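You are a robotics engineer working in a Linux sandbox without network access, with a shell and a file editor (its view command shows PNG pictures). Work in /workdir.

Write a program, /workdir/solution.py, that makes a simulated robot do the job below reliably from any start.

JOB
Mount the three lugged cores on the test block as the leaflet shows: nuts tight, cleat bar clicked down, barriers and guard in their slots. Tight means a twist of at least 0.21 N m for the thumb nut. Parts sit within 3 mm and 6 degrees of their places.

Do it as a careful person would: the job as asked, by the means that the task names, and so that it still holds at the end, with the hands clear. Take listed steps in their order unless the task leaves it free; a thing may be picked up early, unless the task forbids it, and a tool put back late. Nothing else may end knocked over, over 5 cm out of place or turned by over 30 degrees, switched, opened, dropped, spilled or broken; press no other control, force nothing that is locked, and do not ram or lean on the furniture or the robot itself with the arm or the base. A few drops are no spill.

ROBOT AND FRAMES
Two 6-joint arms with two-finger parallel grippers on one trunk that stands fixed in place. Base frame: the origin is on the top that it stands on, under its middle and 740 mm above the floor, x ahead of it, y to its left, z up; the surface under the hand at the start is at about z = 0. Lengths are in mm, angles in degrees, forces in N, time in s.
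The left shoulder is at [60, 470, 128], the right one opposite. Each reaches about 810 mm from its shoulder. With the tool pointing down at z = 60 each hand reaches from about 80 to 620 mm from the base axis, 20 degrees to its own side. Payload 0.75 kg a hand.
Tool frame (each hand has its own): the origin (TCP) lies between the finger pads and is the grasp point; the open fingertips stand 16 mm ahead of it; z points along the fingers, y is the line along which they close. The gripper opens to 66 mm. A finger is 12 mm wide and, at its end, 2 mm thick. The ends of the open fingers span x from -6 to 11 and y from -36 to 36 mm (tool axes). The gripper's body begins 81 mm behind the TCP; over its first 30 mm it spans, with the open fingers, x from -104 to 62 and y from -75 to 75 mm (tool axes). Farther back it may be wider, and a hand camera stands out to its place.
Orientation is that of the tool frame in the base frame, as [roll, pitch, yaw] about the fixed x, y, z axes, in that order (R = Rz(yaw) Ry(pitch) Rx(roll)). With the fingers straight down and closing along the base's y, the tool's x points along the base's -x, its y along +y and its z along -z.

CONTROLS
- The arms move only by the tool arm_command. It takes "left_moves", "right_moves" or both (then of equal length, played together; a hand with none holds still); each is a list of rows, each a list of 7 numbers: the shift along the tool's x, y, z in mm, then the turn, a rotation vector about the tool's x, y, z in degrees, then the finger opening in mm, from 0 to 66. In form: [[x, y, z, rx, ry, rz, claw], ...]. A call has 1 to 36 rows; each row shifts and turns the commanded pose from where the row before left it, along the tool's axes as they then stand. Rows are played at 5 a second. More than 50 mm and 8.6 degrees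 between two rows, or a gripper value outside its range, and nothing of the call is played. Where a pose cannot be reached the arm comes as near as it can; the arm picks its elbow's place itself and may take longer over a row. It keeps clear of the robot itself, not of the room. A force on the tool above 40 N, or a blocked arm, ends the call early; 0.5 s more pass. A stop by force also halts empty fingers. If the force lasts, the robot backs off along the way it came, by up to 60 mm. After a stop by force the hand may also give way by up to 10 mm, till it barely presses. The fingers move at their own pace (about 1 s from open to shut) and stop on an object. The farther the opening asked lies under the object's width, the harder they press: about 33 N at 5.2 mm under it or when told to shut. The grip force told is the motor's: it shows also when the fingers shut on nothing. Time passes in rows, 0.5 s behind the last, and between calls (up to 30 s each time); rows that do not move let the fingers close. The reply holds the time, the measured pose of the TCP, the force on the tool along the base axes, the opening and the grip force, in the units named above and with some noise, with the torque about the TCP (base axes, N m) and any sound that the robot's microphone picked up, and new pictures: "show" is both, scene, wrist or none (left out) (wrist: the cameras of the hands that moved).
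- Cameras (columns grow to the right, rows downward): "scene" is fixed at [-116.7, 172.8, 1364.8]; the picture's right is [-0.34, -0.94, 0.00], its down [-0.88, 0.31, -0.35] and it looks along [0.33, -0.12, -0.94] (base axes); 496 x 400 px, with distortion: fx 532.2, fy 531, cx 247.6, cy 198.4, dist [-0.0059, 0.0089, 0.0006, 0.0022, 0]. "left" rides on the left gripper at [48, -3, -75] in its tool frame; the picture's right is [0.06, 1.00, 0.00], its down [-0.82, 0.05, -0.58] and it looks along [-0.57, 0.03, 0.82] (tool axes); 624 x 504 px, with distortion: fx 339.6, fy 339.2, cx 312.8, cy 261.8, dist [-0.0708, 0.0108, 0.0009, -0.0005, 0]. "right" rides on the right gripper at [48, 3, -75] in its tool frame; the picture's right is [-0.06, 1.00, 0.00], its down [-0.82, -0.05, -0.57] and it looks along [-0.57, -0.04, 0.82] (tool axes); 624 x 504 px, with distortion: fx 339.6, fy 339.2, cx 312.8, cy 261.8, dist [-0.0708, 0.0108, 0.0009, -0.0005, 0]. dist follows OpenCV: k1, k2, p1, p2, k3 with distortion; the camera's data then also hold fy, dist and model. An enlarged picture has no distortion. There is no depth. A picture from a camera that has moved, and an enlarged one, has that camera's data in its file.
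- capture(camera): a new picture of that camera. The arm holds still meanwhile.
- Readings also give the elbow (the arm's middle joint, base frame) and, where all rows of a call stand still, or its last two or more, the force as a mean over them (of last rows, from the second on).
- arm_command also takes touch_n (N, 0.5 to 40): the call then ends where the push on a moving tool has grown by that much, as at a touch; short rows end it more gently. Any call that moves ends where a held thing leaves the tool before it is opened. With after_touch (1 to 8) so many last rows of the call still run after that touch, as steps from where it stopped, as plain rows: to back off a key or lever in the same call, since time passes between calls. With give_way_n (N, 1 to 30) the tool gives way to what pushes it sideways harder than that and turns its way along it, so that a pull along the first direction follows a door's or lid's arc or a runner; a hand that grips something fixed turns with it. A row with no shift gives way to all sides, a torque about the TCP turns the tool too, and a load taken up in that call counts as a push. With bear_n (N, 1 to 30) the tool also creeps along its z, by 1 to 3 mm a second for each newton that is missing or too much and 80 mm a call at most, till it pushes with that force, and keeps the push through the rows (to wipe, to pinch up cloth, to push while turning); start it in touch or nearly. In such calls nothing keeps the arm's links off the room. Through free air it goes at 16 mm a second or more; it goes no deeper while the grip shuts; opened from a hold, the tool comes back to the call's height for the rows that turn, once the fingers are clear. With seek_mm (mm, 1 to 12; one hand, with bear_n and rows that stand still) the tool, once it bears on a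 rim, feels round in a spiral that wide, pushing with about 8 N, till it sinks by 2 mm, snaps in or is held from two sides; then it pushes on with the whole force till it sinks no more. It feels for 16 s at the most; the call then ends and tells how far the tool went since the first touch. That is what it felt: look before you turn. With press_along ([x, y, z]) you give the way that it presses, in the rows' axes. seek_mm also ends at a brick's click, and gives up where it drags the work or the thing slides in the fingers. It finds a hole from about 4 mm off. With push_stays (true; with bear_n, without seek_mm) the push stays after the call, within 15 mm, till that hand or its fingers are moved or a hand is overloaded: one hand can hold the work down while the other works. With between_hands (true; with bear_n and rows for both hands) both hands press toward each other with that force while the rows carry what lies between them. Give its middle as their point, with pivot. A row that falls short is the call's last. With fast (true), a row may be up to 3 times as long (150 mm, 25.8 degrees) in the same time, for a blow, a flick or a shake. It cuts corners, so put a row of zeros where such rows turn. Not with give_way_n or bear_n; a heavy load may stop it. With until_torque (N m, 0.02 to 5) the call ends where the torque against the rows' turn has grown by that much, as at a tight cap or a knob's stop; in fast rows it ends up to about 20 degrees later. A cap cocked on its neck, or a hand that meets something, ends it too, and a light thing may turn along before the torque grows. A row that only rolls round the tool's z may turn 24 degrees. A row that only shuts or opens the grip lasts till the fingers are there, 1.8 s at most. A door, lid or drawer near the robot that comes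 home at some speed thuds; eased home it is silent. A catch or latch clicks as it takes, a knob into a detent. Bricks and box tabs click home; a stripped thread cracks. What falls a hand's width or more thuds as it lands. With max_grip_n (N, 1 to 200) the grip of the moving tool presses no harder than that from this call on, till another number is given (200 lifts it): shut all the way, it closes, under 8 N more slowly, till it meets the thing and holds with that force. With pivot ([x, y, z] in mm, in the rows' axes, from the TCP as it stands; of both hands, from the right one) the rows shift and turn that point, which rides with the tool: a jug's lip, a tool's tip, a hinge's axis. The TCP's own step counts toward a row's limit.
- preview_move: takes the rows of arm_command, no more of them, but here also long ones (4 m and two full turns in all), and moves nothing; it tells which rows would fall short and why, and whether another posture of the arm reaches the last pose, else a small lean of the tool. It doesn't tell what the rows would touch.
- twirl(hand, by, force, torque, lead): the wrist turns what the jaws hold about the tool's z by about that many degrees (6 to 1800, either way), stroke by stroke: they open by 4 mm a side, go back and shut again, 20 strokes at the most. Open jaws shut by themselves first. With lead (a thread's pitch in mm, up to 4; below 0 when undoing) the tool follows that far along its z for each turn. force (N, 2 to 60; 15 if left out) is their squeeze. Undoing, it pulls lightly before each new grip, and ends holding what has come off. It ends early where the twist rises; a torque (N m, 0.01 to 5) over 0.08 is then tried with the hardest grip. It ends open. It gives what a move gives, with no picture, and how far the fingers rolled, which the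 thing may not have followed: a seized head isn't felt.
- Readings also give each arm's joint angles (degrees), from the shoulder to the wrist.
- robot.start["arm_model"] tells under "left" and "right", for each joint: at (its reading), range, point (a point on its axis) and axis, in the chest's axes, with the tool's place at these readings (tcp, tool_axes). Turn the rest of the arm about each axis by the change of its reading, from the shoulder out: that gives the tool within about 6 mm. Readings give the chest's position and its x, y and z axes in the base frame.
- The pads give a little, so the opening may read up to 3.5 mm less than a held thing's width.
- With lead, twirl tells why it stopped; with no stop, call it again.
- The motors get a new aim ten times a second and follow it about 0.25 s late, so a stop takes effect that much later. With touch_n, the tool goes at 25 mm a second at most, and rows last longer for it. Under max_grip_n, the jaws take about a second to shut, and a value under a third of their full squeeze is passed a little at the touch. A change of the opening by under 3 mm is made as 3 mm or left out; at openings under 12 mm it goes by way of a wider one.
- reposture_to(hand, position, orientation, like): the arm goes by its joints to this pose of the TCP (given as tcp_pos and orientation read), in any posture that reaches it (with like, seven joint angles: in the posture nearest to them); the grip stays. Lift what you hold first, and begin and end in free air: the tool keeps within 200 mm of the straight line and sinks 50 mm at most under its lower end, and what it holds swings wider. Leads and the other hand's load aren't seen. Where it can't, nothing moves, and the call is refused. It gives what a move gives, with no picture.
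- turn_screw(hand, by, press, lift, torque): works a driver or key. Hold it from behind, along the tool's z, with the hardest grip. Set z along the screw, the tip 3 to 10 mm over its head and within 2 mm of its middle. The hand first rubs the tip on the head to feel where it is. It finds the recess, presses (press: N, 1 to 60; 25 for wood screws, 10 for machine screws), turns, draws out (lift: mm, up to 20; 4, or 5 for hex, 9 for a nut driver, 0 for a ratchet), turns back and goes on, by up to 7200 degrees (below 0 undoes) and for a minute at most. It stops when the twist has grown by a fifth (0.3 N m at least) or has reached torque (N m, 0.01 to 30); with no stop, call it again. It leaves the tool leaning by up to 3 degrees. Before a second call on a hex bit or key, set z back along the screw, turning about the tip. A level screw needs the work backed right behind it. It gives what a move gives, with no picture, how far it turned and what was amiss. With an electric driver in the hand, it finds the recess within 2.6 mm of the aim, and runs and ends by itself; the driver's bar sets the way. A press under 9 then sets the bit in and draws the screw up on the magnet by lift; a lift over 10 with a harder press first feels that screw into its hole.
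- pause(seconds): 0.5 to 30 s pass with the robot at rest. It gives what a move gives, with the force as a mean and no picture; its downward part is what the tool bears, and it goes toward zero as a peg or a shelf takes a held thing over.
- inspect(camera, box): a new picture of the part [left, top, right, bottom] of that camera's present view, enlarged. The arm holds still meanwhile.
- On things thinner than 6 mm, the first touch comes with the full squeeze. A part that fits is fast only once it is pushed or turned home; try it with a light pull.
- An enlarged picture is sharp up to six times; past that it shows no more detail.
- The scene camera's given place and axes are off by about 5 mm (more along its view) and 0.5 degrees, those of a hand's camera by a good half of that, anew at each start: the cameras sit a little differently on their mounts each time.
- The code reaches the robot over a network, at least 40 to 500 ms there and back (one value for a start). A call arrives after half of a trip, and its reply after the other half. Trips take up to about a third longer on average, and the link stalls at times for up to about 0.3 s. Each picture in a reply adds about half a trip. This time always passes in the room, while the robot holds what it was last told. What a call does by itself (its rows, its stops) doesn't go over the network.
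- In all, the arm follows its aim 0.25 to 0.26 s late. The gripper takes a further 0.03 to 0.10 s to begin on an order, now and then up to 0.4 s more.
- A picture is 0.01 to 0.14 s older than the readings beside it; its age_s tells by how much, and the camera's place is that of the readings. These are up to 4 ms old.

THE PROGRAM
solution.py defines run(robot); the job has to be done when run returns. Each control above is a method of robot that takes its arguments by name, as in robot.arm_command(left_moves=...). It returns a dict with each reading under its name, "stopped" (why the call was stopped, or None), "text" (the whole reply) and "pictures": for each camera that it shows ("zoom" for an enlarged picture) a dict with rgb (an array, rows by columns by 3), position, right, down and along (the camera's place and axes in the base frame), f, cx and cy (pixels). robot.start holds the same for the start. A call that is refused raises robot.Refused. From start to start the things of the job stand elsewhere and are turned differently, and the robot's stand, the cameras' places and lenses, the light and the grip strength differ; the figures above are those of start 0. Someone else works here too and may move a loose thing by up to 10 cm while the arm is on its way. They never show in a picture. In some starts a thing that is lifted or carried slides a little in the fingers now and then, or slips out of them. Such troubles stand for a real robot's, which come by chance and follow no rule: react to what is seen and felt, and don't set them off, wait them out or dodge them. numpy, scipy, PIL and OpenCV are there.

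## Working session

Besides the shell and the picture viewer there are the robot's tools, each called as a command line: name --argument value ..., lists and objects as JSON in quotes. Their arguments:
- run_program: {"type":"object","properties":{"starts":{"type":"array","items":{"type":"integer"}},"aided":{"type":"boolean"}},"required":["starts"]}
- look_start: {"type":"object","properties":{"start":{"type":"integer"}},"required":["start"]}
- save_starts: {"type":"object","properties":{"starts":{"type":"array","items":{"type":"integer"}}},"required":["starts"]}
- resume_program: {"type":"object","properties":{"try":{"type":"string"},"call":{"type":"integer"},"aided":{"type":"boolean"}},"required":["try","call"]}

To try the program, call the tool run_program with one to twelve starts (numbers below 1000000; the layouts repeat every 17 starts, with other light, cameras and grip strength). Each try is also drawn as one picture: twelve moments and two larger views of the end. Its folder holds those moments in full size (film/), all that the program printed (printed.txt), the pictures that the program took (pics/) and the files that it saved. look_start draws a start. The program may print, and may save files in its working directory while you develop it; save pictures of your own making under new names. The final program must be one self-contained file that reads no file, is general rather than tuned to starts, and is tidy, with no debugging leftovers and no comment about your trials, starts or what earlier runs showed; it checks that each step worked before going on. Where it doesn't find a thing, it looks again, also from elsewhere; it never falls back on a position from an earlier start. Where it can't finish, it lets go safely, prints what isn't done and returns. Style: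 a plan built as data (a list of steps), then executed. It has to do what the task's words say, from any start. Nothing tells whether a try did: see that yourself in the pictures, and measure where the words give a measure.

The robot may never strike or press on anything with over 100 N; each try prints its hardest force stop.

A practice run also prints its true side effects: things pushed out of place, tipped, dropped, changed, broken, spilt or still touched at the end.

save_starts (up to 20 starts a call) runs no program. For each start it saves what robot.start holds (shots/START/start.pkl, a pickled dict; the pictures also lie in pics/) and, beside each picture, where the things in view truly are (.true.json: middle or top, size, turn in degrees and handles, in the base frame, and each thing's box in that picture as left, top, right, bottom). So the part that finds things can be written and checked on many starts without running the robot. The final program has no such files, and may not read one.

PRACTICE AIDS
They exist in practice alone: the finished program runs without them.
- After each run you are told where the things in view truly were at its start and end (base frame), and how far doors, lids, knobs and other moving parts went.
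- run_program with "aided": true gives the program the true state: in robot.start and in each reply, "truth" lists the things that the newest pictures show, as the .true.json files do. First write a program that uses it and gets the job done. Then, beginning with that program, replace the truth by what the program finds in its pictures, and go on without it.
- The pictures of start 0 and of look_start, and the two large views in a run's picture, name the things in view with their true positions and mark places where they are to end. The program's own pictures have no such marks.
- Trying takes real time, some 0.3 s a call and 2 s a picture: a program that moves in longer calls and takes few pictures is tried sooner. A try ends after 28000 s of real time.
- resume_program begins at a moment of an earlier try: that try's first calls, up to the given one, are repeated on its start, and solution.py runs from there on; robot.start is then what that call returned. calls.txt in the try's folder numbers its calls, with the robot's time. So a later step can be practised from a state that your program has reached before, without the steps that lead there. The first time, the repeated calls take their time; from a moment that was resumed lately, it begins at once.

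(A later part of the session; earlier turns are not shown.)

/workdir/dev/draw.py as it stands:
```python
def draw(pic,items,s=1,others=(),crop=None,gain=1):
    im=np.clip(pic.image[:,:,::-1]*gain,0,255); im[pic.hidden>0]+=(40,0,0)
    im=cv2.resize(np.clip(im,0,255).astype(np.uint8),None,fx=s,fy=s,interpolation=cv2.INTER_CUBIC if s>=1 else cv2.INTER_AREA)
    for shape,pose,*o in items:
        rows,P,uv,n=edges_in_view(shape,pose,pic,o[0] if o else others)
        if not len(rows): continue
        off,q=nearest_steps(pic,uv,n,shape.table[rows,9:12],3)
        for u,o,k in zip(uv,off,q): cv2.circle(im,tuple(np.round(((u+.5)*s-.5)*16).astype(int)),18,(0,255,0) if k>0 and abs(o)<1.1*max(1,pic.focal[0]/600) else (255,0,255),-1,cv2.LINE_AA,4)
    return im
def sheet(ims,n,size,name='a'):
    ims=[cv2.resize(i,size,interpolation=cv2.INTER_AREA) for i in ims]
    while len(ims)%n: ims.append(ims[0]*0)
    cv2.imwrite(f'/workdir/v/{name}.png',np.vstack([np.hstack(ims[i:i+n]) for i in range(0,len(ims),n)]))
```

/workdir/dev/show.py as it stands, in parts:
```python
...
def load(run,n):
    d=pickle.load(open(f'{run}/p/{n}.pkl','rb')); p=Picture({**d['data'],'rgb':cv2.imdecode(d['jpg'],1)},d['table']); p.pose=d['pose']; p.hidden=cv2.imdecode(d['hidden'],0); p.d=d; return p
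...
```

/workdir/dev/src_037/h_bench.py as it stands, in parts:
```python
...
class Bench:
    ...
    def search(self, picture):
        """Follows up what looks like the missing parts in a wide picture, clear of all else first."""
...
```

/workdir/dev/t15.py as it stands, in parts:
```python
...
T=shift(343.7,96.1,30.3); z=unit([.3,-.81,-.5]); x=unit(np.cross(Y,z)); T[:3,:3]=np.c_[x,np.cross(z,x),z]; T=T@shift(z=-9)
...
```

```bash
cd /workdir && cat dev/harness.py | head -150
```

```text
"""dev harness: logs, overlays, checkpoints"""
import glob,pickle,json,time,sys,os,traceback
for _f in sorted(glob.glob('/workdir/src/*.py')): exec(compile(open(_f).read(),_f,'exec'))
np.set_printoptions(precision=2,suppress=True,linewidth=170)
exec(open('/workdir/dev/draw.py').read())
LOG=open('log.txt','w',buffering=1); os.makedirs('p',exist_ok=True)
class Rec:
    def __init__(s,robot): s._r=robot; s.start=robot.start; s.Refused=robot.Refused; s.n=0; s.t=0; s.truth=robot.start.get('truth'); s.npic=0
    def __getattr__(s,k):
        if k.startswith('__'): raise AttributeError(k)
        def f(**kw):
            r=getattr(s._r,k)(**kw); s.n+=1; s.t=r.get('time_s',s.t); s.truth=r.get('truth') or s.truth
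            if k!='capture': CALLS.append((s.n,k,kw,{a:b for a,b in r.items() if a not in('pictures','truth')}))
            if k!='capture':
                side='left' if 'left_moves' in kw or kw.get('hand')=='left' else 'right'
                odd=[l for l in r['text'].split('\n') if not any(l.startswith(a) for a in ('time_s','left_','right_','chest')) and 'joints allow' not in l and 'stops so far' not in l]
                opt={a:b for a,b in kw.items() if not a.endswith('_moves') and a!='show'}
                if VERBOSE or odd and odd!=[''] or r.get('stopped'): log(f'  {k}',side,r.get(side+'_tcp_pos') if r.get('stopped') else '',opt or '',len(kw.get(side+'_moves',[])),'STOP '+str(r['stopped']) if r.get('stopped') else '',' | '.join(odd)[:400],'F',r.get(side+'_ft_force'),'T',r.get(side+'_torque'),'w',r.get(side+'_grip_width'))
            return r
        return f
VERBOSE=False; CALLS=[]
REC=None
def log(*a): print(f'[{REC.n} {REC.t:.0f}]',*a,file=LOG)
def P(T): 
    return 'None' if T is None else '(%.1f %.1f %.1f | %.1f t%.1f)'%(*T[:3,3],yaw_of(T),tilt_of(T))
def TW(t): return '('+' '.join('%.1f'%x for x in t)+')'
def name_of(shape):
    for k in KINDS:
        if k.shape is shape: return k.name
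        if k.fallen and k.fallen.shape is shape: return k.name+'*'
    return 'block' if shape is BLOCK else 'holder' if shape is STOCKED_HOLDER else 'fingers'
FITS=[]; LASTFIT=[None]
_fit_shape=fit_shape
def fit_shape(shape,pictures,guess,prior,reaches=(8,5,3,2),others=(),start=None):
    f=_fit_shape(shape,pictures,guess,prior,reaches,others,start)
    pic=pictures[-1]; LASTFIT[0]=f
    if not hasattr(pic,'n'): pic.n=REC.n
    if len(pictures)==1 or 0: FITS.append((pic.n,name_of(shape),guess,f.pose,f.seen,f.met,[(name_of(s) if s is not LEAFLET else None,p) for s,p in others]))
    return f
_picture=Hand.picture
def picture(self,data):
    p=_picture(self,data); p.n=REC.n; os.makedirs('p',exist_ok=True)
    pickle.dump(dict(jpg=cv2.imencode('.png',np.asarray(data['rgb'],np.uint8))[1],data={k:v for k,v in data.items() if k!='rgb'},pose=p.pose,hidden=cv2.imencode('.png',p.hidden)[1],table=p.table,tool=self.tool,side=self.side,width=self.width,truth=REC.truth),open(f'p/{p.n}.pkl','wb'))
    return p
Hand.picture=picture
def wrap_log(cls,name,after=None,before=None):
    old=getattr(cls,name)
    def f(*a,**k):
        if before: before(*a,**k)
        try: r=old(*a,**k)
        except Trouble as e:
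            if not getattr(e,'logged',0): log('TROUBLE in',name,':',e); e.logged=1
            raise
        if after: after(r,*a,**k)
        return r
    setattr(cls,name,f)
def start(robot):
    global REC
    REC=Rec(robot); return REC
def finish(): pickle.dump(FITS,open('fits.pkl','wb'))
wrap_log(Calibration,'add',lambda r,c,h,p,f,of_block=True: log('cal',h.side,f.met,f.seen,TW(between(c.block,f.pose)) if of_block else TW(to_twist(f.pose))))
wrap_log(Bench,'calibrate',lambda r,b,g: log('calibrated',r,P(b.block),'from',P(g),*[TW(h.offsets) for h in b.hands]))
wrap_log(Bench,'spot',lambda r,b,part,p,g,radius=30: log('spot',part.kind.name,P(g),'->',P(r.pose if part.kind.accepts(r) else None),[(f[5],f[4]) for f in FITS if f[0]==p.n and f[1]==part.kind.name]))
def _sv(p,b):
    p.n=REC.n; pickle.dump((p.image.astype(np.uint8),{k:v for k,v in p.__dict__.items() if k!='image'},b.block,b.leaflet,REC.truth),open(f'p/s{p.n}.pkl','wb'))
wrap_log(Bench,'overview',_sv)
wrap_log(Bench,'move')
wrap_log(Carry,'pick_up',before=lambda c: log('PICK',c.kind.name,c.hand.side,'grasp',TW(to_twist(c.grasp.pose)),'cost %.1f %.1f'%(c.leg.pick.cost,c.leg.drop.cost),'open',c.leg.pick.opening,c.leg.drop.opening,P(c.leg.pick.place),'->',P(c.leg.drop.place),'' if c.leg.last else 'RELAY'))
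wrap_log(Carry,'sight_part',lambda r,c,place,reaches: log(' part',TW(between(place,FITS[-1][3])),FITS[-1][5],FITS[-1][4]))
def _hl(r,c,p,**k):
    if c.edge_on: return
    fs=[f for f in FITS[-80:] if f[0]==p.n and f[1].strip('*')==c.kind.name]; b=max(fs,key=lambda f:f[5]**2/max(f[4],1)); log(' hold',TW(to_twist(c.hand.held[1]@c.grasp.pose)),fs[0][5],fs[0][4],*(('slid',b[5],b[4]) if len(fs)>1 else ()),'w',c.hand.width)
wrap_log(Carry,'sight_hold',_hl)
wrap_log(Carry,'sight_both',lambda r,c: None if c.part.fallen and c.on_block is None else log('   block',TW(between(c.bench.block,FITS[-1][3])) if c.on_block is not None else '',FITS[-1][5],FITS[-1][4],'part off',TW(between(c.place,c.pose))))
def _as(r,c):
    fs=[f for f in FITS[-80:] if f[0]==FITS[-1][0]]; ps=[f for f in fs if f[1]!='block']; b=max(ps,key=lambda f:f[5]**2/max(f[4],1))
    log(' ASIDE bias',TW(to_twist(c.bias)),ps[0][5],ps[0][4],*(('slid',b[5],b[4]) if len(ps)>1 else ()),fs[0][1],TW(between(c.bench.block,fs[0][3])),fs[0][5],fs[0][4],'pic',FITS[-1][0])
wrap_log(Carry,'sight_from_aside',_as)
wrap_log(Carry,'go_in',lambda r,c,e: log(' GO_IN',r,TW(between(c.place,c.pose)),'F',c.hand.reply[c.hand.side+'_ft_force']))
N0=[0]
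wrap_log(Hand,'settle',before=lambda *a,**k: N0.__setitem__(0,REC.n),after=lambda r,h,pose,point=NONE,**k: log(' settled',REC.n-N0[0],'el %.0f'%h.joints[2],TW(apply(h.tool,point)-apply(pose,point)),TW(between(pose,h.tool)[3:])))
wrap_log(Hand,'lower_to',lambda r,h,z,**k: log(' lowered %.1f'%(h.tool[2,3]-z),r,'F',h.reply[h.side+'_ft_force']))
def save_state(b,name):
    hs=b.hands; rb=b.robot
    st=dict(hands=[{k:v for k,v in h.__dict__.items() if k not in('robot','held','reply')} for h in hs],held=[h.held and (b.parts.index(h.held[0]),h.held[1]) for h in hs],bench={k:v for k,v in b.__dict__.items() if k not in('robot','hands','parts','calm_scene')},calm=b.calm_scene and dict(image=b.calm_scene.image.astype(np.uint8),table=b.calm_scene.table),parts=[{k:v for k,v in p.__dict__.items() if k not in('kind','failed_holds')} for p in b.parts],n=REC.n)
    pickle.dump(st,open(f'state_{name}.pkl','wb')); log('STATE',name)
def load_state(robot,path):
    st=pickle.load(open(glob.glob('/workdir/runs/'+path)[0],'rb')); b=Bench.__new__(Bench); b.__dict__.update(st['bench']); b.robot=robot; b.hands=[]; b.calm_scene=None
    if st.get('calm'): b.calm_scene=Picture.__new__(Picture); b.calm_scene.__dict__.update(st['calm'])
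    b.parts=[Part(k) for k in KINDS for _ in range(k.count)]
    for p,d in zip(b.parts,st['parts']): p.__dict__.update(d); p.failed_holds=[]
    for d,held in zip(st['hands'],st['held']):
        h=Hand.__new__(Hand); h.__dict__.update(d); h.robot=robot; h.held=held and (b.parts[held[0]],held[1]); b.hands.append(h)
    for h in b.hands:
        if h.side+'_tcp_pos' in robot.start: h.read(robot.start)
    REC.n=st['n']; return b
MOVES=[]
_follow=Hand.follow
def follow(self,path,*a,**o):
    q0,s0=self.joints,self.drag; r=_follow(self,path,*a,**o)
    if len(path): MOVES.append((REC.n,self.side,q0,s0,np.array(path),self.joints,self.drag,r,sys._getframe(1).f_code.co_name,sys._getframe(2).f_code.co_name,self.reply[self.side+'_ft_force']))
    return r
Hand.follow=follow
def finish(): pickle.dump(FITS,open('fits.pkl','wb')); pickle.dump(MOVES,open('moves.pkl','wb')); pickle.dump(({a:b for a,b in REC.start.items() if a not in('pictures','truth')},CALLS),open('calls.pkl','wb'))
def wrap_fn(name,after=None,before=None):
    old=globals()[name]
    def f(*a,**k):
        if before: before(*a,**k)
        try: r=old(*a,**k)
        except Trouble as e:
            if not getattr(e,'logged',0): log('TROUBLE in',name,':',e); e.logged=1
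            raise
        if after: after(r,*a,**k)
        return r
    globals()[name]=f
SEEN=set(); ON_STEP=[]
def _step(b,step):
    if step not in SEEN:
        SEEN.add(step); save_state(b,str(PLAN.index(step)))
        for f in ON_STEP: f(b,step)
    log('STEP',step.name)
wrap_fn('mount',before=_step)
wrap_fn('check',lambda r,b,h,part,ob: log(' CHECK',part.kind.name,TW(between(b.block@ob,part.kind.nearest_turn(part.pose,b.block@ob))),FITS[-1][5],FITS[-1][4]))
wrap_log(Tightening,'run',before=lambda t: log('TIGHTEN',t.hand.side,TW(to_twist(t.grasp.pose)),t.middle,t.sweep,'h %.1f'%t.height))
TWISTS=[]
wrap_log(Tightening,'swing',lambda r,t,a,b,o,**k: TWISTS.append('%.2f'%t.hand.twist) if o==0 else None)
wrap_log(Hand,'play',lambda r,h,rows,**k: TWISTS.append('%.2f/%.0f'%(h.twist,np.linalg.norm(r[h.side+'_ft_force']))) if TWISTS and '|' in TWISTS else None)
wrap_log(Tightening,'draw_tight',lambda r,t: (log(' tight',r,'h %.1f fr %.2f'%(t.height,np.median(t.frictions)),*TWISTS),TWISTS.clear()),before=lambda t: TWISTS.append('|'))
wrap_log(Hand,'press',lambda r,h,n,**k: log(' pressed',n,P(h.tool),h.reply[h.side+'_ft_force']))
def truth_near(kind,pose):
    ts=REC.truth or []; ts=ts.get('things',[]) if isinstance(ts,dict) else ts
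    ts=[t for t in ts if kind.name.split()[-1] in t['name'] and 'centre' in t]
    if not ts or pose is None: return 'truth',[(t['centre'],t.get('tilt')) for t in ts]
    t=min(ts,key=lambda t:np.linalg.norm(np.array(t['centre'])-apply(pose,kind.middle))); return 'truth',t['centre'],t.get('tilt'),TW(apply(pose,kind.middle))
def _fa(r,shape,pics,starts,alikes,others):
    for p in pics: FITS.append((p.n,name_of(shape),r.pose,r.pose,r.seen,r.met,[(name_of(s) if s is not LEAFLET else None,q) for s,q in others]))
    log(' anyhow',name_of(shape),[p.n for p in pics],len(starts),P(r.pose),r.met,r.seen)
wrap_fn('fit_anyhow',_fa)
wrap_log(Bench,'find_fallen',lambda r,b,part,point,tries=2: log('FALLEN',part.kind.name,TW(point),'->',P(part.pose),part.fallen,truth_near(part.kind,part.pose)))
_run=run
def run(robot,state=None):
    global PLAN
    robot=start(robot)
    try:
        if state:
            b=load_state(robot,state)
            for p in b.parts:
                if p.mounted is True: p.mounted=min((s for s in PLAN if s.kind is p.kind),key=lambda s:gap(b.block@s.place,p.pose)[0]).name
            carry_out(b)
        else: _run(robot)
```

```bash
cd /workdir && for r in 3024:318:406 3030:300:380; do IFS=: read s a b <<<"$r"; echo "== $s"; awk -v a=$a -v b=$b '$1>=a && $1<=b {printf "%s:%s%.1f ", $1, ($4=="capture"?"C":""), $2-p} {p=$2}' runs/067_start$s/calls.txt; echo; done
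cat > solution.py <<'E'
import numpy as np
from scipy.spatial.transform import Rotation
def run(robot):
    def state(r):
        R=Rotation.from_euler('xyz',r['left_orientation'],degrees=True).as_matrix()
        return R,-np.dot(r['left_torque'],R[:,2]),r['left_torque'][2],np.degrees(np.arctan2(R[1,1],R[0,1]))
    r=robot.start; R,t,tz,a=state(r); print('start twist %.2f tz %.2f angle %.1f width %.1f'%(t,tz,a,r['left_grip_width']),r['left_tcp_pos'],r['left_orientation'])
    axis=R.T@np.array([0,0,1.])
    for k in range(22):
        r=robot.arm_command(left_moves=[[0,0,0,*map(float,axis*2.0),0],[0]*7],show='none')
        _,t,tz,a=state(r); print(k,'twist %.2f tz %.2f angle %.1f'%(t,tz,a),r['left_ft_force'],r['stopped'])
E
```

```text
== 3024
318:1.6 319:1.6 320:1.8 321:0.9 322:1.6 323:1.2 324:2.6 325:C0.1 326:5.6 327:C0.1 328:2.5 329:C0.1 330:1.2 331:C0.1 332:1.7 333:1.6 334:1.6 335:1.6 336:1.6 337:1.6 338:1.5 339:1.4 340:1.0 341:C0.1 342:1.7 343:2.8 344:1.4 345:C0.0 346:16.2 347:5.7 348:1.6 349:C0.1 350:1.5 351:1.6 352:1.5 353:1.6 354:1.6 355:1.6 356:1.6 357:1.6 358:1.8 359:1.2 360:4.6 361:3.4 362:4.7 363:3.4 364:5.6 365:3.4 366:5.6 367:3.4 368:4.8 369:3.4 370:4.6 371:3.4 372:5.4 373:3.4 374:5.4 375:3.4 376:5.4 377:3.6 378:4.6 379:3.4 380:5.0 381:3.4 382:4.8 383:3.4 384:4.2 385:3.4 386:4.4 387:3.4 388:6.0 389:3.5 390:4.8 391:3.5 392:5.6 393:3.4 394:6.0 395:3.6 396:4.8 397:3.4 398:4.4 399:3.4 400:4.2 401:3.4 402:5.2 403:1.7 404:2.9 405:5.7 406:C0.1 
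== 3030
300:C0.1 301:1.4 302:1.6 303:1.7 304:1.6 305:1.7 306:1.8 307:1.1 308:1.6 309:1.2 310:2.5 311:C0.1 312:5.6 313:C0.2 314:2.6 315:C0.1 316:1.4 317:C0.2 318:1.7 319:1.7 320:1.6 321:1.5 322:1.0 323:C0.2 324:1.7 325:2.9 326:1.5 327:C0.1 328:17.8 329:5.6 330:1.7 331:C0.1 332:1.6 333:1.6 334:1.7 335:1.6 336:1.7 337:1.6 338:1.7 339:1.6 340:1.9 341:4.6 342:3.5 343:5.2 344:3.5 345:4.5 346:3.4 347:4.7 348:3.4 349:5.5 350:3.5 351:5.0 352:3.7 353:4.7 354:3.7 355:4.8 356:3.7 357:5.4 358:3.5 359:4.3 360:3.6 361:5.7 362:3.5 363:5.0 364:3.5 365:5.6 366:3.5 367:4.7 368:3.8 369:5.3 370:3.5 371:5.2 372:3.7 373:5.9 374:3.4 375:9.3 376:1.7 377:2.8 378:5.8 379:C0.2 380:5.0 
```

resume_program --try "067_start3024" --call 442

```text
start 3024: the program ran to its end; ended at 1210 s after 22 calls; force stops 0; side effects: lug nut2 is still touched; picture: runs/068_start3024/film.png
truly, at the start (base frame, mm): lugged core middle [488.0, 52.0, 9.0], turned -27.0 degrees; lugged core middle [355.0, 245.0, 9.0], turned 129.0 degrees; lugged core middle [189.0, 300.0, 9.0], turned 67.0 degrees; phase barrier middle [355.0, -284.0, 42.0], turned -114.0 degrees; phase barrier middle [331.0, -339.0, 42.0], turned -114.0 degrees; terminal guard middle [489.0, 349.0, 47.0], turned 91.0 degrees; thumb nut middle [325.0, -177.0, 9.0], turned 97.0 degrees; thumb nut middle [220.0, -301.0, 9.0], turned 156.0 degrees; thumb nut middle [244.0, -195.0, 9.0], turned -116.0 degrees; cleat bar middle [499.0, -201.0, 12.0], turned -109.0 degrees; slotted plywood holder middle [343.0, -311.0, 13.0], turned -114.0 degrees; leaflet middle [677.0, -11.0, 133.0], turned -87.0 degrees
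truly, at the end (base frame, mm): lugged core middle [308.0, 0.0, 41.0], turned -90.0 degrees; lugged core middle [307.0, -74.0, 41.0], turned -90.0 degrees; lugged core middle [307.0, 76.0, 41.0], turned -90.0 degrees; phase barrier middle [355.0, -284.0, 42.0], turned -114.0 degrees; phase barrier middle [331.0, -339.0, 42.0], turned -114.0 degrees; terminal guard middle [580.0, 381.0, 47.0], turned 94.0 degrees; thumb nut middle [370.0, 75.0, 45.0], turned -166.0 degrees; thumb nut middle [220.0, -301.0, 9.0], turned 156.0 degrees; thumb nut middle [370.0, 0.0, 45.0], turned -132.0 degrees; cleat bar middle [499.0, -201.0, 12.0], turned -109.0 degrees; leaflet middle [677.0, -11.0, 133.0], turned -87.0 degrees; slotted plywood holder middle [343.0, -311.0, 13.0], turned -114.0 degrees
start twist 0.48 tz 0.48 angle 114.9 width 26.1 [372.6, 1.3, 56.2] [179.3, 1.6, -155.1]
0 twist -0.20 tz -0.20 angle 115.1 [4.6, -5.9, -2.8] None
1 twist -0.35 tz -0.36 angle 117.4 [-3.9, 9.5, -6.4] None
2 twist -0.38 tz -0.39 angle 118.9 [2.9, -2.9, -3.0] None
3 twist -0.34 tz -0.35 angle 121.2 [3.2, -1.6, -2.9] None
4 twist -0.31 tz -0.32 angle 123.2 [4.8, -3.5, -3.3] None
5 twist -0.24 tz -0.25 angle 125.1 [-5.9, 11.4, -7.3] None
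6 twist -0.27 tz -0.28 angle 127.2 [2.1, -3.3, -4.1] None
7 twist -0.24 tz -0.25 angle 129.4 [-7.3, 12.6, -6.9] None
8 twist -0.21 tz -0.22 angle 131.1 [-4.6, 7.7, -4.5] None
9 twist -0.17 tz -0.18 angle 133.2 [-3.4, 7.1, -4.4] None
10 twist -0.19 tz -0.20 angle 135.3 [0.5, 2.6, -3.2] None
11 twist -0.17 tz -0.18 angle 137.3 [-2.1, 5.3, -3.4] None
12 twist -0.17 tz -0.18 angle 139.5 [-3.2, 5.4, -3.7] None
13 twist -0.16 tz -0.17 angle 141.3 [-2.8, 5.3, -4.2] None
14 twist -0.17 tz -0.18 angle 143.3 [-5.1, 8.8, -4.6] None
15 twist -0.13 tz -0.14 angle 145.5 [-9.1, 15.0, -7.5] None
16 twist -0.12 tz -0.14 angle 147.4 [-7.6, 13.3, -7.5] None
17 twist -0.14 tz -0.15 angle 149.3 [-11.2, 18.4, -9.0] None
18 twist -0.16 tz -0.17 angle 151.5 [-10.3, 17.3, -6.9] None
19 twist -0.15 tz -0.16 angle 153.4 [-10.3, 17.2, -5.8] None
20 twist -0.17 tz -0.19 angle 155.4 [-5.5, 10.5, -5.6] None
21 twist -0.14 tz -0.16 angle 157.3 [-6.1, 10.3, -5.4] None
```

resume_program --try "067_start3030" --call 425

```text
start 3030: the program ran to its end; ended at 1190 s after 22 calls; force stops 0; side effects: lug nut1 is still touched; picture: runs/069_start3030/film.png
truly, at the start (base frame, mm): lugged core middle [256.0, 338.0, 9.0], turned 23.0 degrees; lugged core middle [384.0, 333.0, 9.0], turned -174.0 degrees; lugged core middle [464.0, -25.0, 9.0], turned -7.0 degrees; phase barrier middle [315.0, -196.0, 42.0], turned -100.0 degrees; phase barrier middle [304.0, -255.0, 42.0], turned -100.0 degrees; terminal guard middle [464.0, 375.0, 47.0], turned 91.0 degrees; thumb nut middle [174.0, 6.0, 9.0], turned -63.0 degrees; thumb nut middle [203.0, -264.0, 9.0], turned -3.0 degrees; thumb nut middle [575.0, -252.0, 9.0], turned 14.0 degrees; cleat bar middle [443.0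, -231.0, 12.0], turned -93.0 degrees; slotted plywood holder middle [309.0, -226.0, 13.0], turned -100.0 degrees; leaflet middle [639.0, 108.0, 133.0], turned -89.0 degrees
truly, at the end (base frame, mm): lugged core middle [307.0, 0.0, 41.0], turned -91.0 degrees; lugged core middle [308.0, -75.0, 41.0], turned -90.0 degrees; lugged core middle [307.0, 75.0, 41.0], turned -90.0 degrees; phase barrier middle [315.0, -196.0, 42.0], turned -100.0 degrees; phase barrier middle [304.0, -255.0, 42.0], turned -100.0 degrees; terminal guard middle [131.0, 240.0, 47.0], turned 180.0 degrees; thumb nut middle [370.0, 75.0, 45.0], turned 112.0 degrees; thumb nut middle [575.0, -252.0, 9.0], turned 14.0 degrees; cleat bar middle [443.0, -231.0, 12.0], turned -93.0 degrees; slotted plywood holder middle [309.0, -226.0, 13.0], turned -100.0 degrees; leaflet middle [639.0, 108.0, 133.0], turned -89.0 degrees
start twist 0.59 tz 0.59 angle 119.8 width 26.0 [372.7, -0.4, 56.1] [-179.6, 2.2, -150.2]
0 twist -0.13 tz -0.14 angle 119.9 [-6.1, 11.1, -6.7] None
1 twist -0.46 tz -0.47 angle 121.7 [-7.6, 15.0, -6.3] None
2 twist -0.37 tz -0.39 angle 123.5 [-7.6, 14.8, -8.6] None
3 twist -0.34 tz -0.36 angle 125.8 [-8.5, 14.7, -6.7] None
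4 twist -0.30 tz -0.32 angle 127.8 [-8.1, 14.3, -8.6] None
5 twist -0.28 tz -0.30 angle 129.8 [0.0, 2.1, -3.9] None
6 twist -0.24 tz -0.26 angle 132.0 [-6.9, 12.6, -6.4] None
7 twist -0.23 tz -0.25 angle 134.0 [-7.2, 11.6, -6.5] None
8 twist -0.22 tz -0.24 angle 136.3 [-7.1, 12.8, -6.3] None
9 twist -0.16 tz -0.18 angle 138.0 [-8.0, 12.9, -6.2] None
10 twist -0.19 tz -0.21 angle 140.3 [-8.5, 14.1, -6.7] None
11 twist -0.18 tz -0.20 angle 142.0 [-6.9, 13.6, -6.9] None
12 twist -0.13 tz -0.15 angle 144.1 [-9.7, 17.2, -6.5] None
13 twist -0.15 tz -0.15 angle 146.1 [6.9, -10.3, 0.4] None
14 twist -0.16 tz -0.17 angle 148.0 [1.5, -0.9, -1.2] None
15 twist -0.21 tz -0.22 angle 150.2 [3.3, -3.1, -0.2] None
16 twist -0.11 tz -0.13 angle 152.1 [-9.8, 15.0, -6.1] None
17 twist -0.14 tz -0.16 angle 154.1 [-9.8, 16.2, -4.3] None
18 twist -0.14 tz -0.15 angle 156.2 [0.8, -1.7, -0.8] None
19 twist -0.14 tz -0.15 angle 158.1 [1.5, -0.3, -1.6] None
20 twist -0.13 tz -0.15 angle 160.1 [-9.8, 17.5, -6.4] None
21 twist -0.13 tz -0.14 angle 162.1 [0.4, -1.3, 0.2] None
```

```bash
cd /workdir && python3 - <<'E'
import glob,re,numpy as np
rows=[]
for f in sorted(glob.glob('runs/0[56]*_start*/log.txt')):
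    if int(f[5:8])<59: continue
    for l in open(f):
        if ' tight ' in l and '|' in l and ' fr ' in l:
            fr=float(re.search(r'fr (\S+)',l).group(1)); ok='tight True' in l
            a,b=l.split('|'); tw=[float(x.split('/')[0]) for x in b.split()]
            fw=[float(x) for x in a.split(' fr ')[1].split()[1:]]
            rows.append((f[5:18],ok,fr,np.median(fw[:-1]) if len(fw)>3 else np.nan,tw))
print(len(rows),sum(r[1] for r in rows))
print('friction back',np.percentile([r[2] for r in rows],[0,10,50,90,100]),'forward',np.nanpercentile([r[3] for r in rows],[0,10,50,90,100]))
print('fwd-back',np.nanpercentile([r[3]-r[2] for r in rows],[0,10,50,90,100]))
print('steps',np.bincount([len(r[4]) for r in rows]))
for r in rows[:26]: print(r[0],r[1],'%.2f %.2f'%(r[2],r[3]),' '.join('%.2f'%(x-r[2]) for x in r[4][-14:]))
E
cat > solution.py <<'E'
import numpy as np
from scipy.spatial.transform import Rotation
def run(robot):
    def state(r):
        R=Rotation.from_euler('xyz',r['left_orientation'],degrees=True).as_matrix()
        return R,-np.dot(r['left_torque'],R[:,2]),r['left_torque'][2],np.degrees(np.arctan2(R[1,1],R[0,1]))
    r=robot.start; R,t,tz,a=state(r); print('start twist %.2f angle %.1f width %.1f'%(t,a,r['left_grip_width']),r['left_gripper_force'])
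    axis=R.T@np.array([0,0,1.])
    for k in range(24):
        r=robot.arm_command(left_moves=[[0,0,0,*map(float,axis*-2.5),0],[0]*7],show='none')
        _,t,tz,a=state(r); print(k,'twist %.2f angle %.1f'%(t,a),r['left_ft_force'],r['left_grip_width'],r['stopped'],[l for l in r['text'].split('\n') if 'crack' in l or 'sound' in l])
    robot.arm_command(left_moves=[[0,0,0,0,0,0,42]]*4+[[0,0,-10,0,0,0,42]]*4,show='none')
E
```

```text
107 106
friction back [0.08 0.1  0.12 0.14 0.15] forward [0.065 0.13  0.16  0.18  0.2  ]
fwd-back [-0.08  0.02  0.04  0.07  0.09]
steps [ 0  0  0 21 14  9  8  2  3  3  5  7  7  8 10  4  2  1  2  0  0  0  0  0
  0  0  0  0  0  0  0  0  0  0  0  0  1]
059_start2006 True 0.10 0.13 -0.06 0.25 0.30 0.32 0.32 0.36
059_start2006 True 0.09 0.14 -0.10 0.24 0.25 0.36 0.36
059_start2006 True 0.12 0.17 -0.20 0.28 0.34 0.24 0.26 0.19 0.04 0.11 0.00 -0.05 -0.07 0.14 0.35 0.42
059_start2007 True 0.11 0.17 -0.20 -0.04 0.05 0.20 0.28 0.44
059_start2007 True 0.11 0.15 -0.24 0.04 0.01 -0.01 -0.06 -0.08 0.11 0.29 0.33 0.37
059_start2007 True 0.12 0.15 -0.14 0.11 0.12 0.16 0.06 0.00 -0.15 0.07 0.29 0.36 0.44
059_start2008 True 0.11 0.17 -0.04 0.18 0.26 0.34 0.41
059_start2008 True 0.13 0.16 -0.05 0.23 0.31 0.40
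059_start2008 True 0.12 0.15 -0.24 0.40 0.49
059_start2009 True 0.15 0.10 -0.20 0.24 0.24 0.20 0.21 0.11 0.06 0.03 0.05 0.24 0.31 0.42
059_start2009 True 0.14 0.07 -0.29 0.19 0.17 0.16 0.10 0.11 0.04 -0.12 0.22 0.24 0.30 0.35 0.41
059_start2009 True 0.10 0.13 -0.15 0.37 0.37
059_start2010 True 0.11 0.16 -0.03 0.29 0.35 0.43
059_start2010 True 0.11 0.15 -0.09 0.26 0.33 0.40
059_start2010 True 0.12 0.18 -0.24 0.22 0.19 0.22 0.14 0.13 0.08 0.01 -0.08 -0.05 0.11 0.23 0.31 0.37
059_start2011 True 0.13 0.16 -0.28 0.11 0.08 -0.13 -0.11 -0.05 0.05 0.12 0.16 0.17 0.25 0.28 0.36 0.44
059_start2011 True 0.09 0.18 -0.11 0.23 0.24 0.07 0.14 0.10 -0.08 -0.11 0.18 0.24 0.29 0.31 0.43
059_start2011 True 0.12 0.15 -0.24 0.30 0.38
059_start2012 True 0.13 0.19 -0.09 0.45 0.56
059_start2012 True 0.14 0.19 0.33 0.30 0.24 0.24 0.25 0.15 0.18 0.16 0.08 0.00 -0.04 0.03 0.23 0.47
059_start2012 True 0.13 0.19 -0.30 -0.04 0.00 0.23 0.35 0.43
059_start2013 True 0.12 0.19 -0.22 0.38 0.42
059_start2013 True 0.13 0.17 0.18 0.21 0.16 0.09 0.16 0.07 0.03 -0.02 -0.15 0.06 0.16 0.30 0.33 0.37
059_start2013 True 0.12 0.16 -0.28 -0.09 0.04 0.22 0.33 0.37
059_start2014 True 0.13 0.15 -0.20 0.28 0.32 0.36
059_start2014 True 0.10 0.14 -0.08 0.25 0.33 0.39
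```

resume_program --try "067_start3024" --call 442

```text
start 3024: the program ran to its end; ended at 1214 s after 25 calls; force stops 0; side effects: none; picture: runs/070_start3024/film.png
truly, at the start (base frame, mm): lugged core middle [488.0, 52.0, 9.0], turned -27.0 degrees; lugged core middle [355.0, 245.0, 9.0], turned 129.0 degrees; lugged core middle [189.0, 300.0, 9.0], turned 67.0 degrees; phase barrier middle [355.0, -284.0, 42.0], turned -114.0 degrees; phase barrier middle [331.0, -339.0, 42.0], turned -114.0 degrees; terminal guard middle [489.0, 349.0, 47.0], turned 91.0 degrees; thumb nut middle [325.0, -177.0, 9.0], turned 97.0 degrees; thumb nut middle [220.0, -301.0, 9.0], turned 156.0 degrees; thumb nut middle [244.0, -195.0, 9.0], turned -116.0 degrees; cleat bar middle [499.0, -201.0, 12.0], turned -109.0 degrees; slotted plywood holder middle [343.0, -311.0, 13.0], turned -114.0 degrees; leaflet middle [677.0, -11.0, 133.0], turned -87.0 degrees
truly, at the end (base frame, mm): lugged core middle [308.0, 0.0, 41.0], turned -90.0 degrees; lugged core middle [307.0, -74.0, 41.0], turned -90.0 degrees; lugged core middle [307.0, 76.0, 41.0], turned -90.0 degrees; phase barrier middle [355.0, -284.0, 42.0], turned -114.0 degrees; phase barrier middle [331.0, -339.0, 42.0], turned -114.0 degrees; terminal guard middle [580.0, 381.0, 47.0], turned 94.0 degrees; thumb nut middle [370.0, 75.0, 45.0], turned -166.0 degrees; thumb nut middle [220.0, -301.0, 9.0], turned 156.0 degrees; thumb nut middle [370.0, 0.0, 45.0], turned 166.0 degrees; cleat bar middle [499.0, -201.0, 12.0], turned -109.0 degrees; leaflet middle [677.0, -11.0, 133.0], turned -87.0 degrees; slotted plywood holder middle [343.0, -311.0, 13.0], turned -114.0 degrees
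start twist 0.48 angle 114.9 width 26.1 33.5
0 twist 0.54 angle 112.8 [0.4, -1.2, -4.6] 26.1 None []
1 twist 0.63 angle 110.3 [16.5, -24.6, 0.5] 26.1 None []
2 twist 0.66 angle 107.5 [9.0, -15.4, 0.1] 26.1 None []
3 twist 0.75 angle 105.8 [14.1, -22.1, -0.2] 26.1 None []
4 twist 0.64 angle 103.0 [15.3, -24.8, 0.1] 26.5 None []
5 twist 0.64 angle 100.4 [15.2, -23.9, 0.1] 26.9 None []
6 twist 0.54 angle 97.7 [5.4, -9.0, -2.2] 27.3 None []
7 twist 0.57 angle 94.9 [3.3, -4.6, -1.2] 27.3 None []
8 twist 0.49 angle 92.2 [12.9, -22.0, 0.4] 27.7 None []
9 twist 0.48 angle 89.5 [11.4, -17.3, 0.1] 27.7 None []
10 twist 0.21 angle 86.7 [12.2, -19.1, -0.1] 27.7 None []
11 twist 0.08 angle 83.7 [11.6, -19.8, 1.3] 26.9 None []
12 twist -0.05 angle 81.3 [9.4, -16.2, 0.9] 26.5 None []
13 twist 0.15 angle 78.8 [2.3, -7.5, -0.1] 26.1 None []
14 twist 0.11 angle 76.5 [1.7, -3.7, -0.7] 25.7 None []
15 twist 0.24 angle 74.3 [5.3, -10.0, 0.4] 25.7 None []
16 twist 0.34 angle 71.6 [-4.4, 4.0, -0.4] 25.4 None []
17 twist 0.40 angle 69.4 [7.6, -13.5, 2.5] 25.4 None []
18 twist 0.52 angle 67.1 [7.9, -14.9, 3.2] 25.4 None []
19 twist 0.82 angle 65.4 [8.4, -16.9, 2.4] 25.7 None []
20 twist 1.02 angle 63.3 [4.8, -10.7, 0.3] 25.7 None []
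21 twist 1.18 angle 60.9 [7.8, -15.5, 2.0] 25.7 None []
22 twist 0.97 angle 58.2 [1.0, -4.6, 0.1] 25.7 None []
23 twist 1.05 angle 55.7 [1.9, -5.5, 0.4] 25.7 None []
```

```bash
cd /workdir && cat > solution.py <<'E'
def run(robot):
    r=robot.start
    print(r['stopped'],[l for l in r['text'].split('\n') if not l.startswith(('right_','chest'))])
E
```

```text
(no output)
```

resume_program --try "067_start3024" --call 402

```text
start 3024: the program ran to its end; ended at 1077 s after 0 calls; force stops 0; side effects: lug nut2 is still touched; picture: runs/071_start3024/film.png
truly, at the start (base frame, mm): lugged core middle [488.0, 52.0, 9.0], turned -27.0 degrees; lugged core middle [355.0, 245.0, 9.0], turned 129.0 degrees; lugged core middle [189.0, 300.0, 9.0], turned 67.0 degrees; phase barrier middle [355.0, -284.0, 42.0], turned -114.0 degrees; phase barrier middle [331.0, -339.0, 42.0], turned -114.0 degrees; terminal guard middle [489.0, 349.0, 47.0], turned 91.0 degrees; thumb nut middle [325.0, -177.0, 9.0], turned 97.0 degrees; thumb nut middle [220.0, -301.0, 9.0], turned 156.0 degrees; thumb nut middle [244.0, -195.0, 9.0], turned -116.0 degrees; cleat bar middle [499.0, -201.0, 12.0], turned -109.0 degrees; slotted plywood holder middle [343.0, -311.0, 13.0], turned -114.0 degrees; leaflet middle [677.0, -11.0, 133.0], turned -87.0 degrees
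truly, at the end (base frame, mm): lugged core middle [308.0, 0.0, 41.0], turned -90.0 degrees; lugged core middle [307.0, -74.0, 41.0], turned -90.0 degrees; lugged core middle [307.0, 76.0, 41.0], turned -90.0 degrees; phase barrier middle [355.0, -284.0, 42.0], turned -114.0 degrees; phase barrier middle [331.0, -339.0, 42.0], turned -114.0 degrees; terminal guard middle [580.0, 381.0, 47.0], turned 94.0 degrees; thumb nut middle [370.0, 75.0, 45.0], turned -166.0 degrees; thumb nut middle [220.0, -301.0, 9.0], turned 156.0 degrees; thumb nut middle [370.0, 0.0, 46.0], turned 90.0 degrees; cleat bar middle [499.0, -201.0, 12.0], turned -109.0 degrees; leaflet middle [677.0, -11.0, 133.0], turned -87.0 degrees; slotted plywood holder middle [343.0, -311.0, 13.0], turned -114.0 degrees
None ['time_s: 1077.1', 'left_tcp_pos: [369.0, -8.3, 71.7]', 'left_orientation: [178.7, 1.5, 132.9]', 'left_ft_force: [-3.6, 3.6, 6.4]', 'left_torque: [-0.02, 0.11, 0.14]', 'left_grip_width: 0.0', 'left_gripper_force: 26.2', 'left_joint angles: [57.7, 48.9, 0.0, 42.8, -1.6, 87.1, 10.7]', 'left_elbow: [202.1, 245.9, 280.2]', "left joints allow a turn about the tool's z of: [180.0, -160.0]"]
```

resume_program --try "067_start3030" --call 375

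```text
start 3030: the program ran to its end; ended at 1002 s after 0 calls; force stops 0; side effects: lug nut1 is still touched; picture: runs/072_start3030/film.png
truly, at the start (base frame, mm): lugged core middle [256.0, 338.0, 9.0], turned 23.0 degrees; lugged core middle [384.0, 333.0, 9.0], turned -174.0 degrees; lugged core middle [464.0, -25.0, 9.0], turned -7.0 degrees; phase barrier middle [315.0, -196.0, 42.0], turned -100.0 degrees; phase barrier middle [304.0, -255.0, 42.0], turned -100.0 degrees; terminal guard middle [464.0, 375.0, 47.0], turned 91.0 degrees; thumb nut middle [174.0, 6.0, 9.0], turned -63.0 degrees; thumb nut middle [203.0, -264.0, 9.0], turned -3.0 degrees; thumb nut middle [575.0, -252.0, 9.0], turned 14.0 degrees; cleat bar middle [443.0, -231.0, 12.0], turned -93.0 degrees; slotted plywood holder middle [309.0, -226.0, 13.0], turned -100.0 degrees; leaflet middle [639.0, 108.0, 133.0], turned -89.0 degrees
truly, at the end (base frame, mm): lugged core middle [307.0, 0.0, 41.0], turned -90.0 degrees; lugged core middle [308.0, -75.0, 41.0], turned -90.0 degrees; lugged core middle [307.0, 75.0, 41.0], turned -90.0 degrees; phase barrier middle [315.0, -196.0, 42.0], turned -100.0 degrees; phase barrier middle [304.0, -255.0, 42.0], turned -100.0 degrees; terminal guard middle [131.0, 240.0, 47.0], turned 180.0 degrees; thumb nut middle [370.0, 75.0, 45.0], turned 112.0 degrees; thumb nut middle [575.0, -252.0, 9.0], turned 14.0 degrees; cleat bar middle [443.0, -231.0, 12.0], turned -93.0 degrees; slotted plywood holder middle [309.0, -226.0, 13.0], turned -100.0 degrees; leaflet middle [639.0, 108.0, 133.0], turned -89.0 degrees
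None ['time_s: 1001.8', 'left_tcp_pos: [363.9, 4.0, 61.9]', 'left_orientation: [177.1, -1.6, 140.9]', 'left_ft_force: [-5.4, 6.6, 11.3]', 'left_torque: [0.29, -0.05, 0.22]', 'left_grip_width: 22.9', 'left_gripper_force: 33.3', 'left_joint angles: [57.7, 49.0, 0.0, 44.5, -2.2, 89.0, 18.6]', 'left_elbow: [202.1, 245.9, 280.1]', "left joints allow a turn about the tool's z of: [190.0, -150.0]"]
```

```bash
cd /workdir && cp dev/solution_066.py solution.py && cat > dev/strokes.py <<'E'
"""strokes.py RUNPREFIX... : for each tightening, the scatter of where the hand grips"""
import glob,pickle,sys,numpy as np
def rounds(run):
    M=pickle.load(open(run+'/moves.pkl','rb')); st,C=pickle.load(open(run+'/calls.pkl','rb')); C={c[0]:c for c in C}
    out=[]; last=-99
    for m in M:
        if m[8]!='swing': continue
        n,side=m[0],m[1]; r=C[n][3]
        if n-last>40 or (out and out[-1][-1][1]!=side): out.append([])
        last=n; out[-1].append((n,side,m[9],np.array(r[side+'_tcp_pos']),r[side+'_grip_width'],np.array(r[side+'_ft_force']),r['stopped'],m[5][2]))
    return out
if __name__=='__main__':
    res=[]
    for p in sys.argv[1:]:
        for run in sorted(glob.glob(f'runs/{p}*')):
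            for k,R in enumerate(rounds(run)):
                back=np.array([r[3] for r in R if r[2]=='swing_back'])[:-1]
                if len(back)<8: continue
                d=np.diff(back,axis=0); res.append((np.abs(d[:,2]).max(),run[5:],k,R[0][1],R[0][0],len(back),np.abs(d).mean(0),np.abs(d).max(0),max(np.linalg.norm(r[5]) for r in R),R[0][7]))
    np.set_printoptions(precision=1,suppress=True)
    print(len(res),'largest z jump pct',np.percentile([r[0] for r in res],[10,50,75,90,97,100]),'force',np.percentile([r[8] for r in res],[10,50,90,100]))
    for r in sorted(res,key=lambda r:-r[0])[:12]: print(*r[1:8],'F %.0f el %.0f'%r[8:])
E
python3 dev/strokes.py 059 062 065
```

```text
Traceback (most recent call last):
  File "/workdir/dev/strokes.py", line 21, in <module>
    print(len(res),'largest z jump pct',np.percentile([r[0] for r in res],[10,50,75,90,97,100]),'force',np.percentile([r[8] for r in res],[10,50,90,100]))
                                        ~~~~~~~~~~~~~^^^^^^^^^^^^^^^^^^^^^^^^^^^^^^^^^^^^^^^^^^
IndexError: index -1 is out of bounds for axis 0 with size 0
```

```bash
cd /workdir && sed -i "s/out\[-1\].append((n,side,m\[9\],/out[-1].append((n,side,'swing_back' if C[n][2][side+'_moves'][-1][6]>0 else 'fwd',/" dev/strokes.py && python3 dev/strokes.py 059 062 065 2>&1 | tail -14
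```

```text
105 largest z jump pct [ 2.1  3.4  4.4  6.3 11.  17.9] force [13.1 17.2 25.1 33. ]
065_start2036 1 right 337 25 [2.7 1.7 3.3] [ 5.6  4.  17.9] F 33 el 44
065_start2040 1 left 374 25 [3.3 1.6 3.4] [17.4  5.4 11.7] F 33 el 42
059_start2010 1 left 372 24 [2.8 1.9 3.5] [ 5.9  4.1 11.4] F 27 el 43
062_start2019 1 right 415 26 [1.5 1.5 3. ] [ 5.4  4.  11.3] F 28 el 44
065_start2038 1 left 350 24 [1.5 1.4 2.8] [4.  3.  8.6] F 33 el 42
062_start2027 1 left 374 24 [1.2 0.9 2.4] [3.9 3.9 7.6] F 28 el 43
059_start2014 1 left 330 24 [1.6 1.1 1.6] [4.9 3.  7.1] F 29 el 43
062_start2026 0 right 255 37 [0.7 0.7 2.6] [1.9 2.1 6.7] F 20 el 111
059_start2015 1 left 518 24 [1.7 1.6 2.9] [3.4 3.8 6.5] F 25 el 48
065_start2033 2 right 499 42 [1.2 1.  0.9] [4.4 3.3 6.5] F 15 el 111
059_start2009 1 right 336 36 [0.8 0.8 2.1] [2.1 2.  6.4] F 16 el 98
062_start2026 1 right 393 36 [0.7 0.7 2.4] [2.  2.5 6.1] F 15 el 98
```

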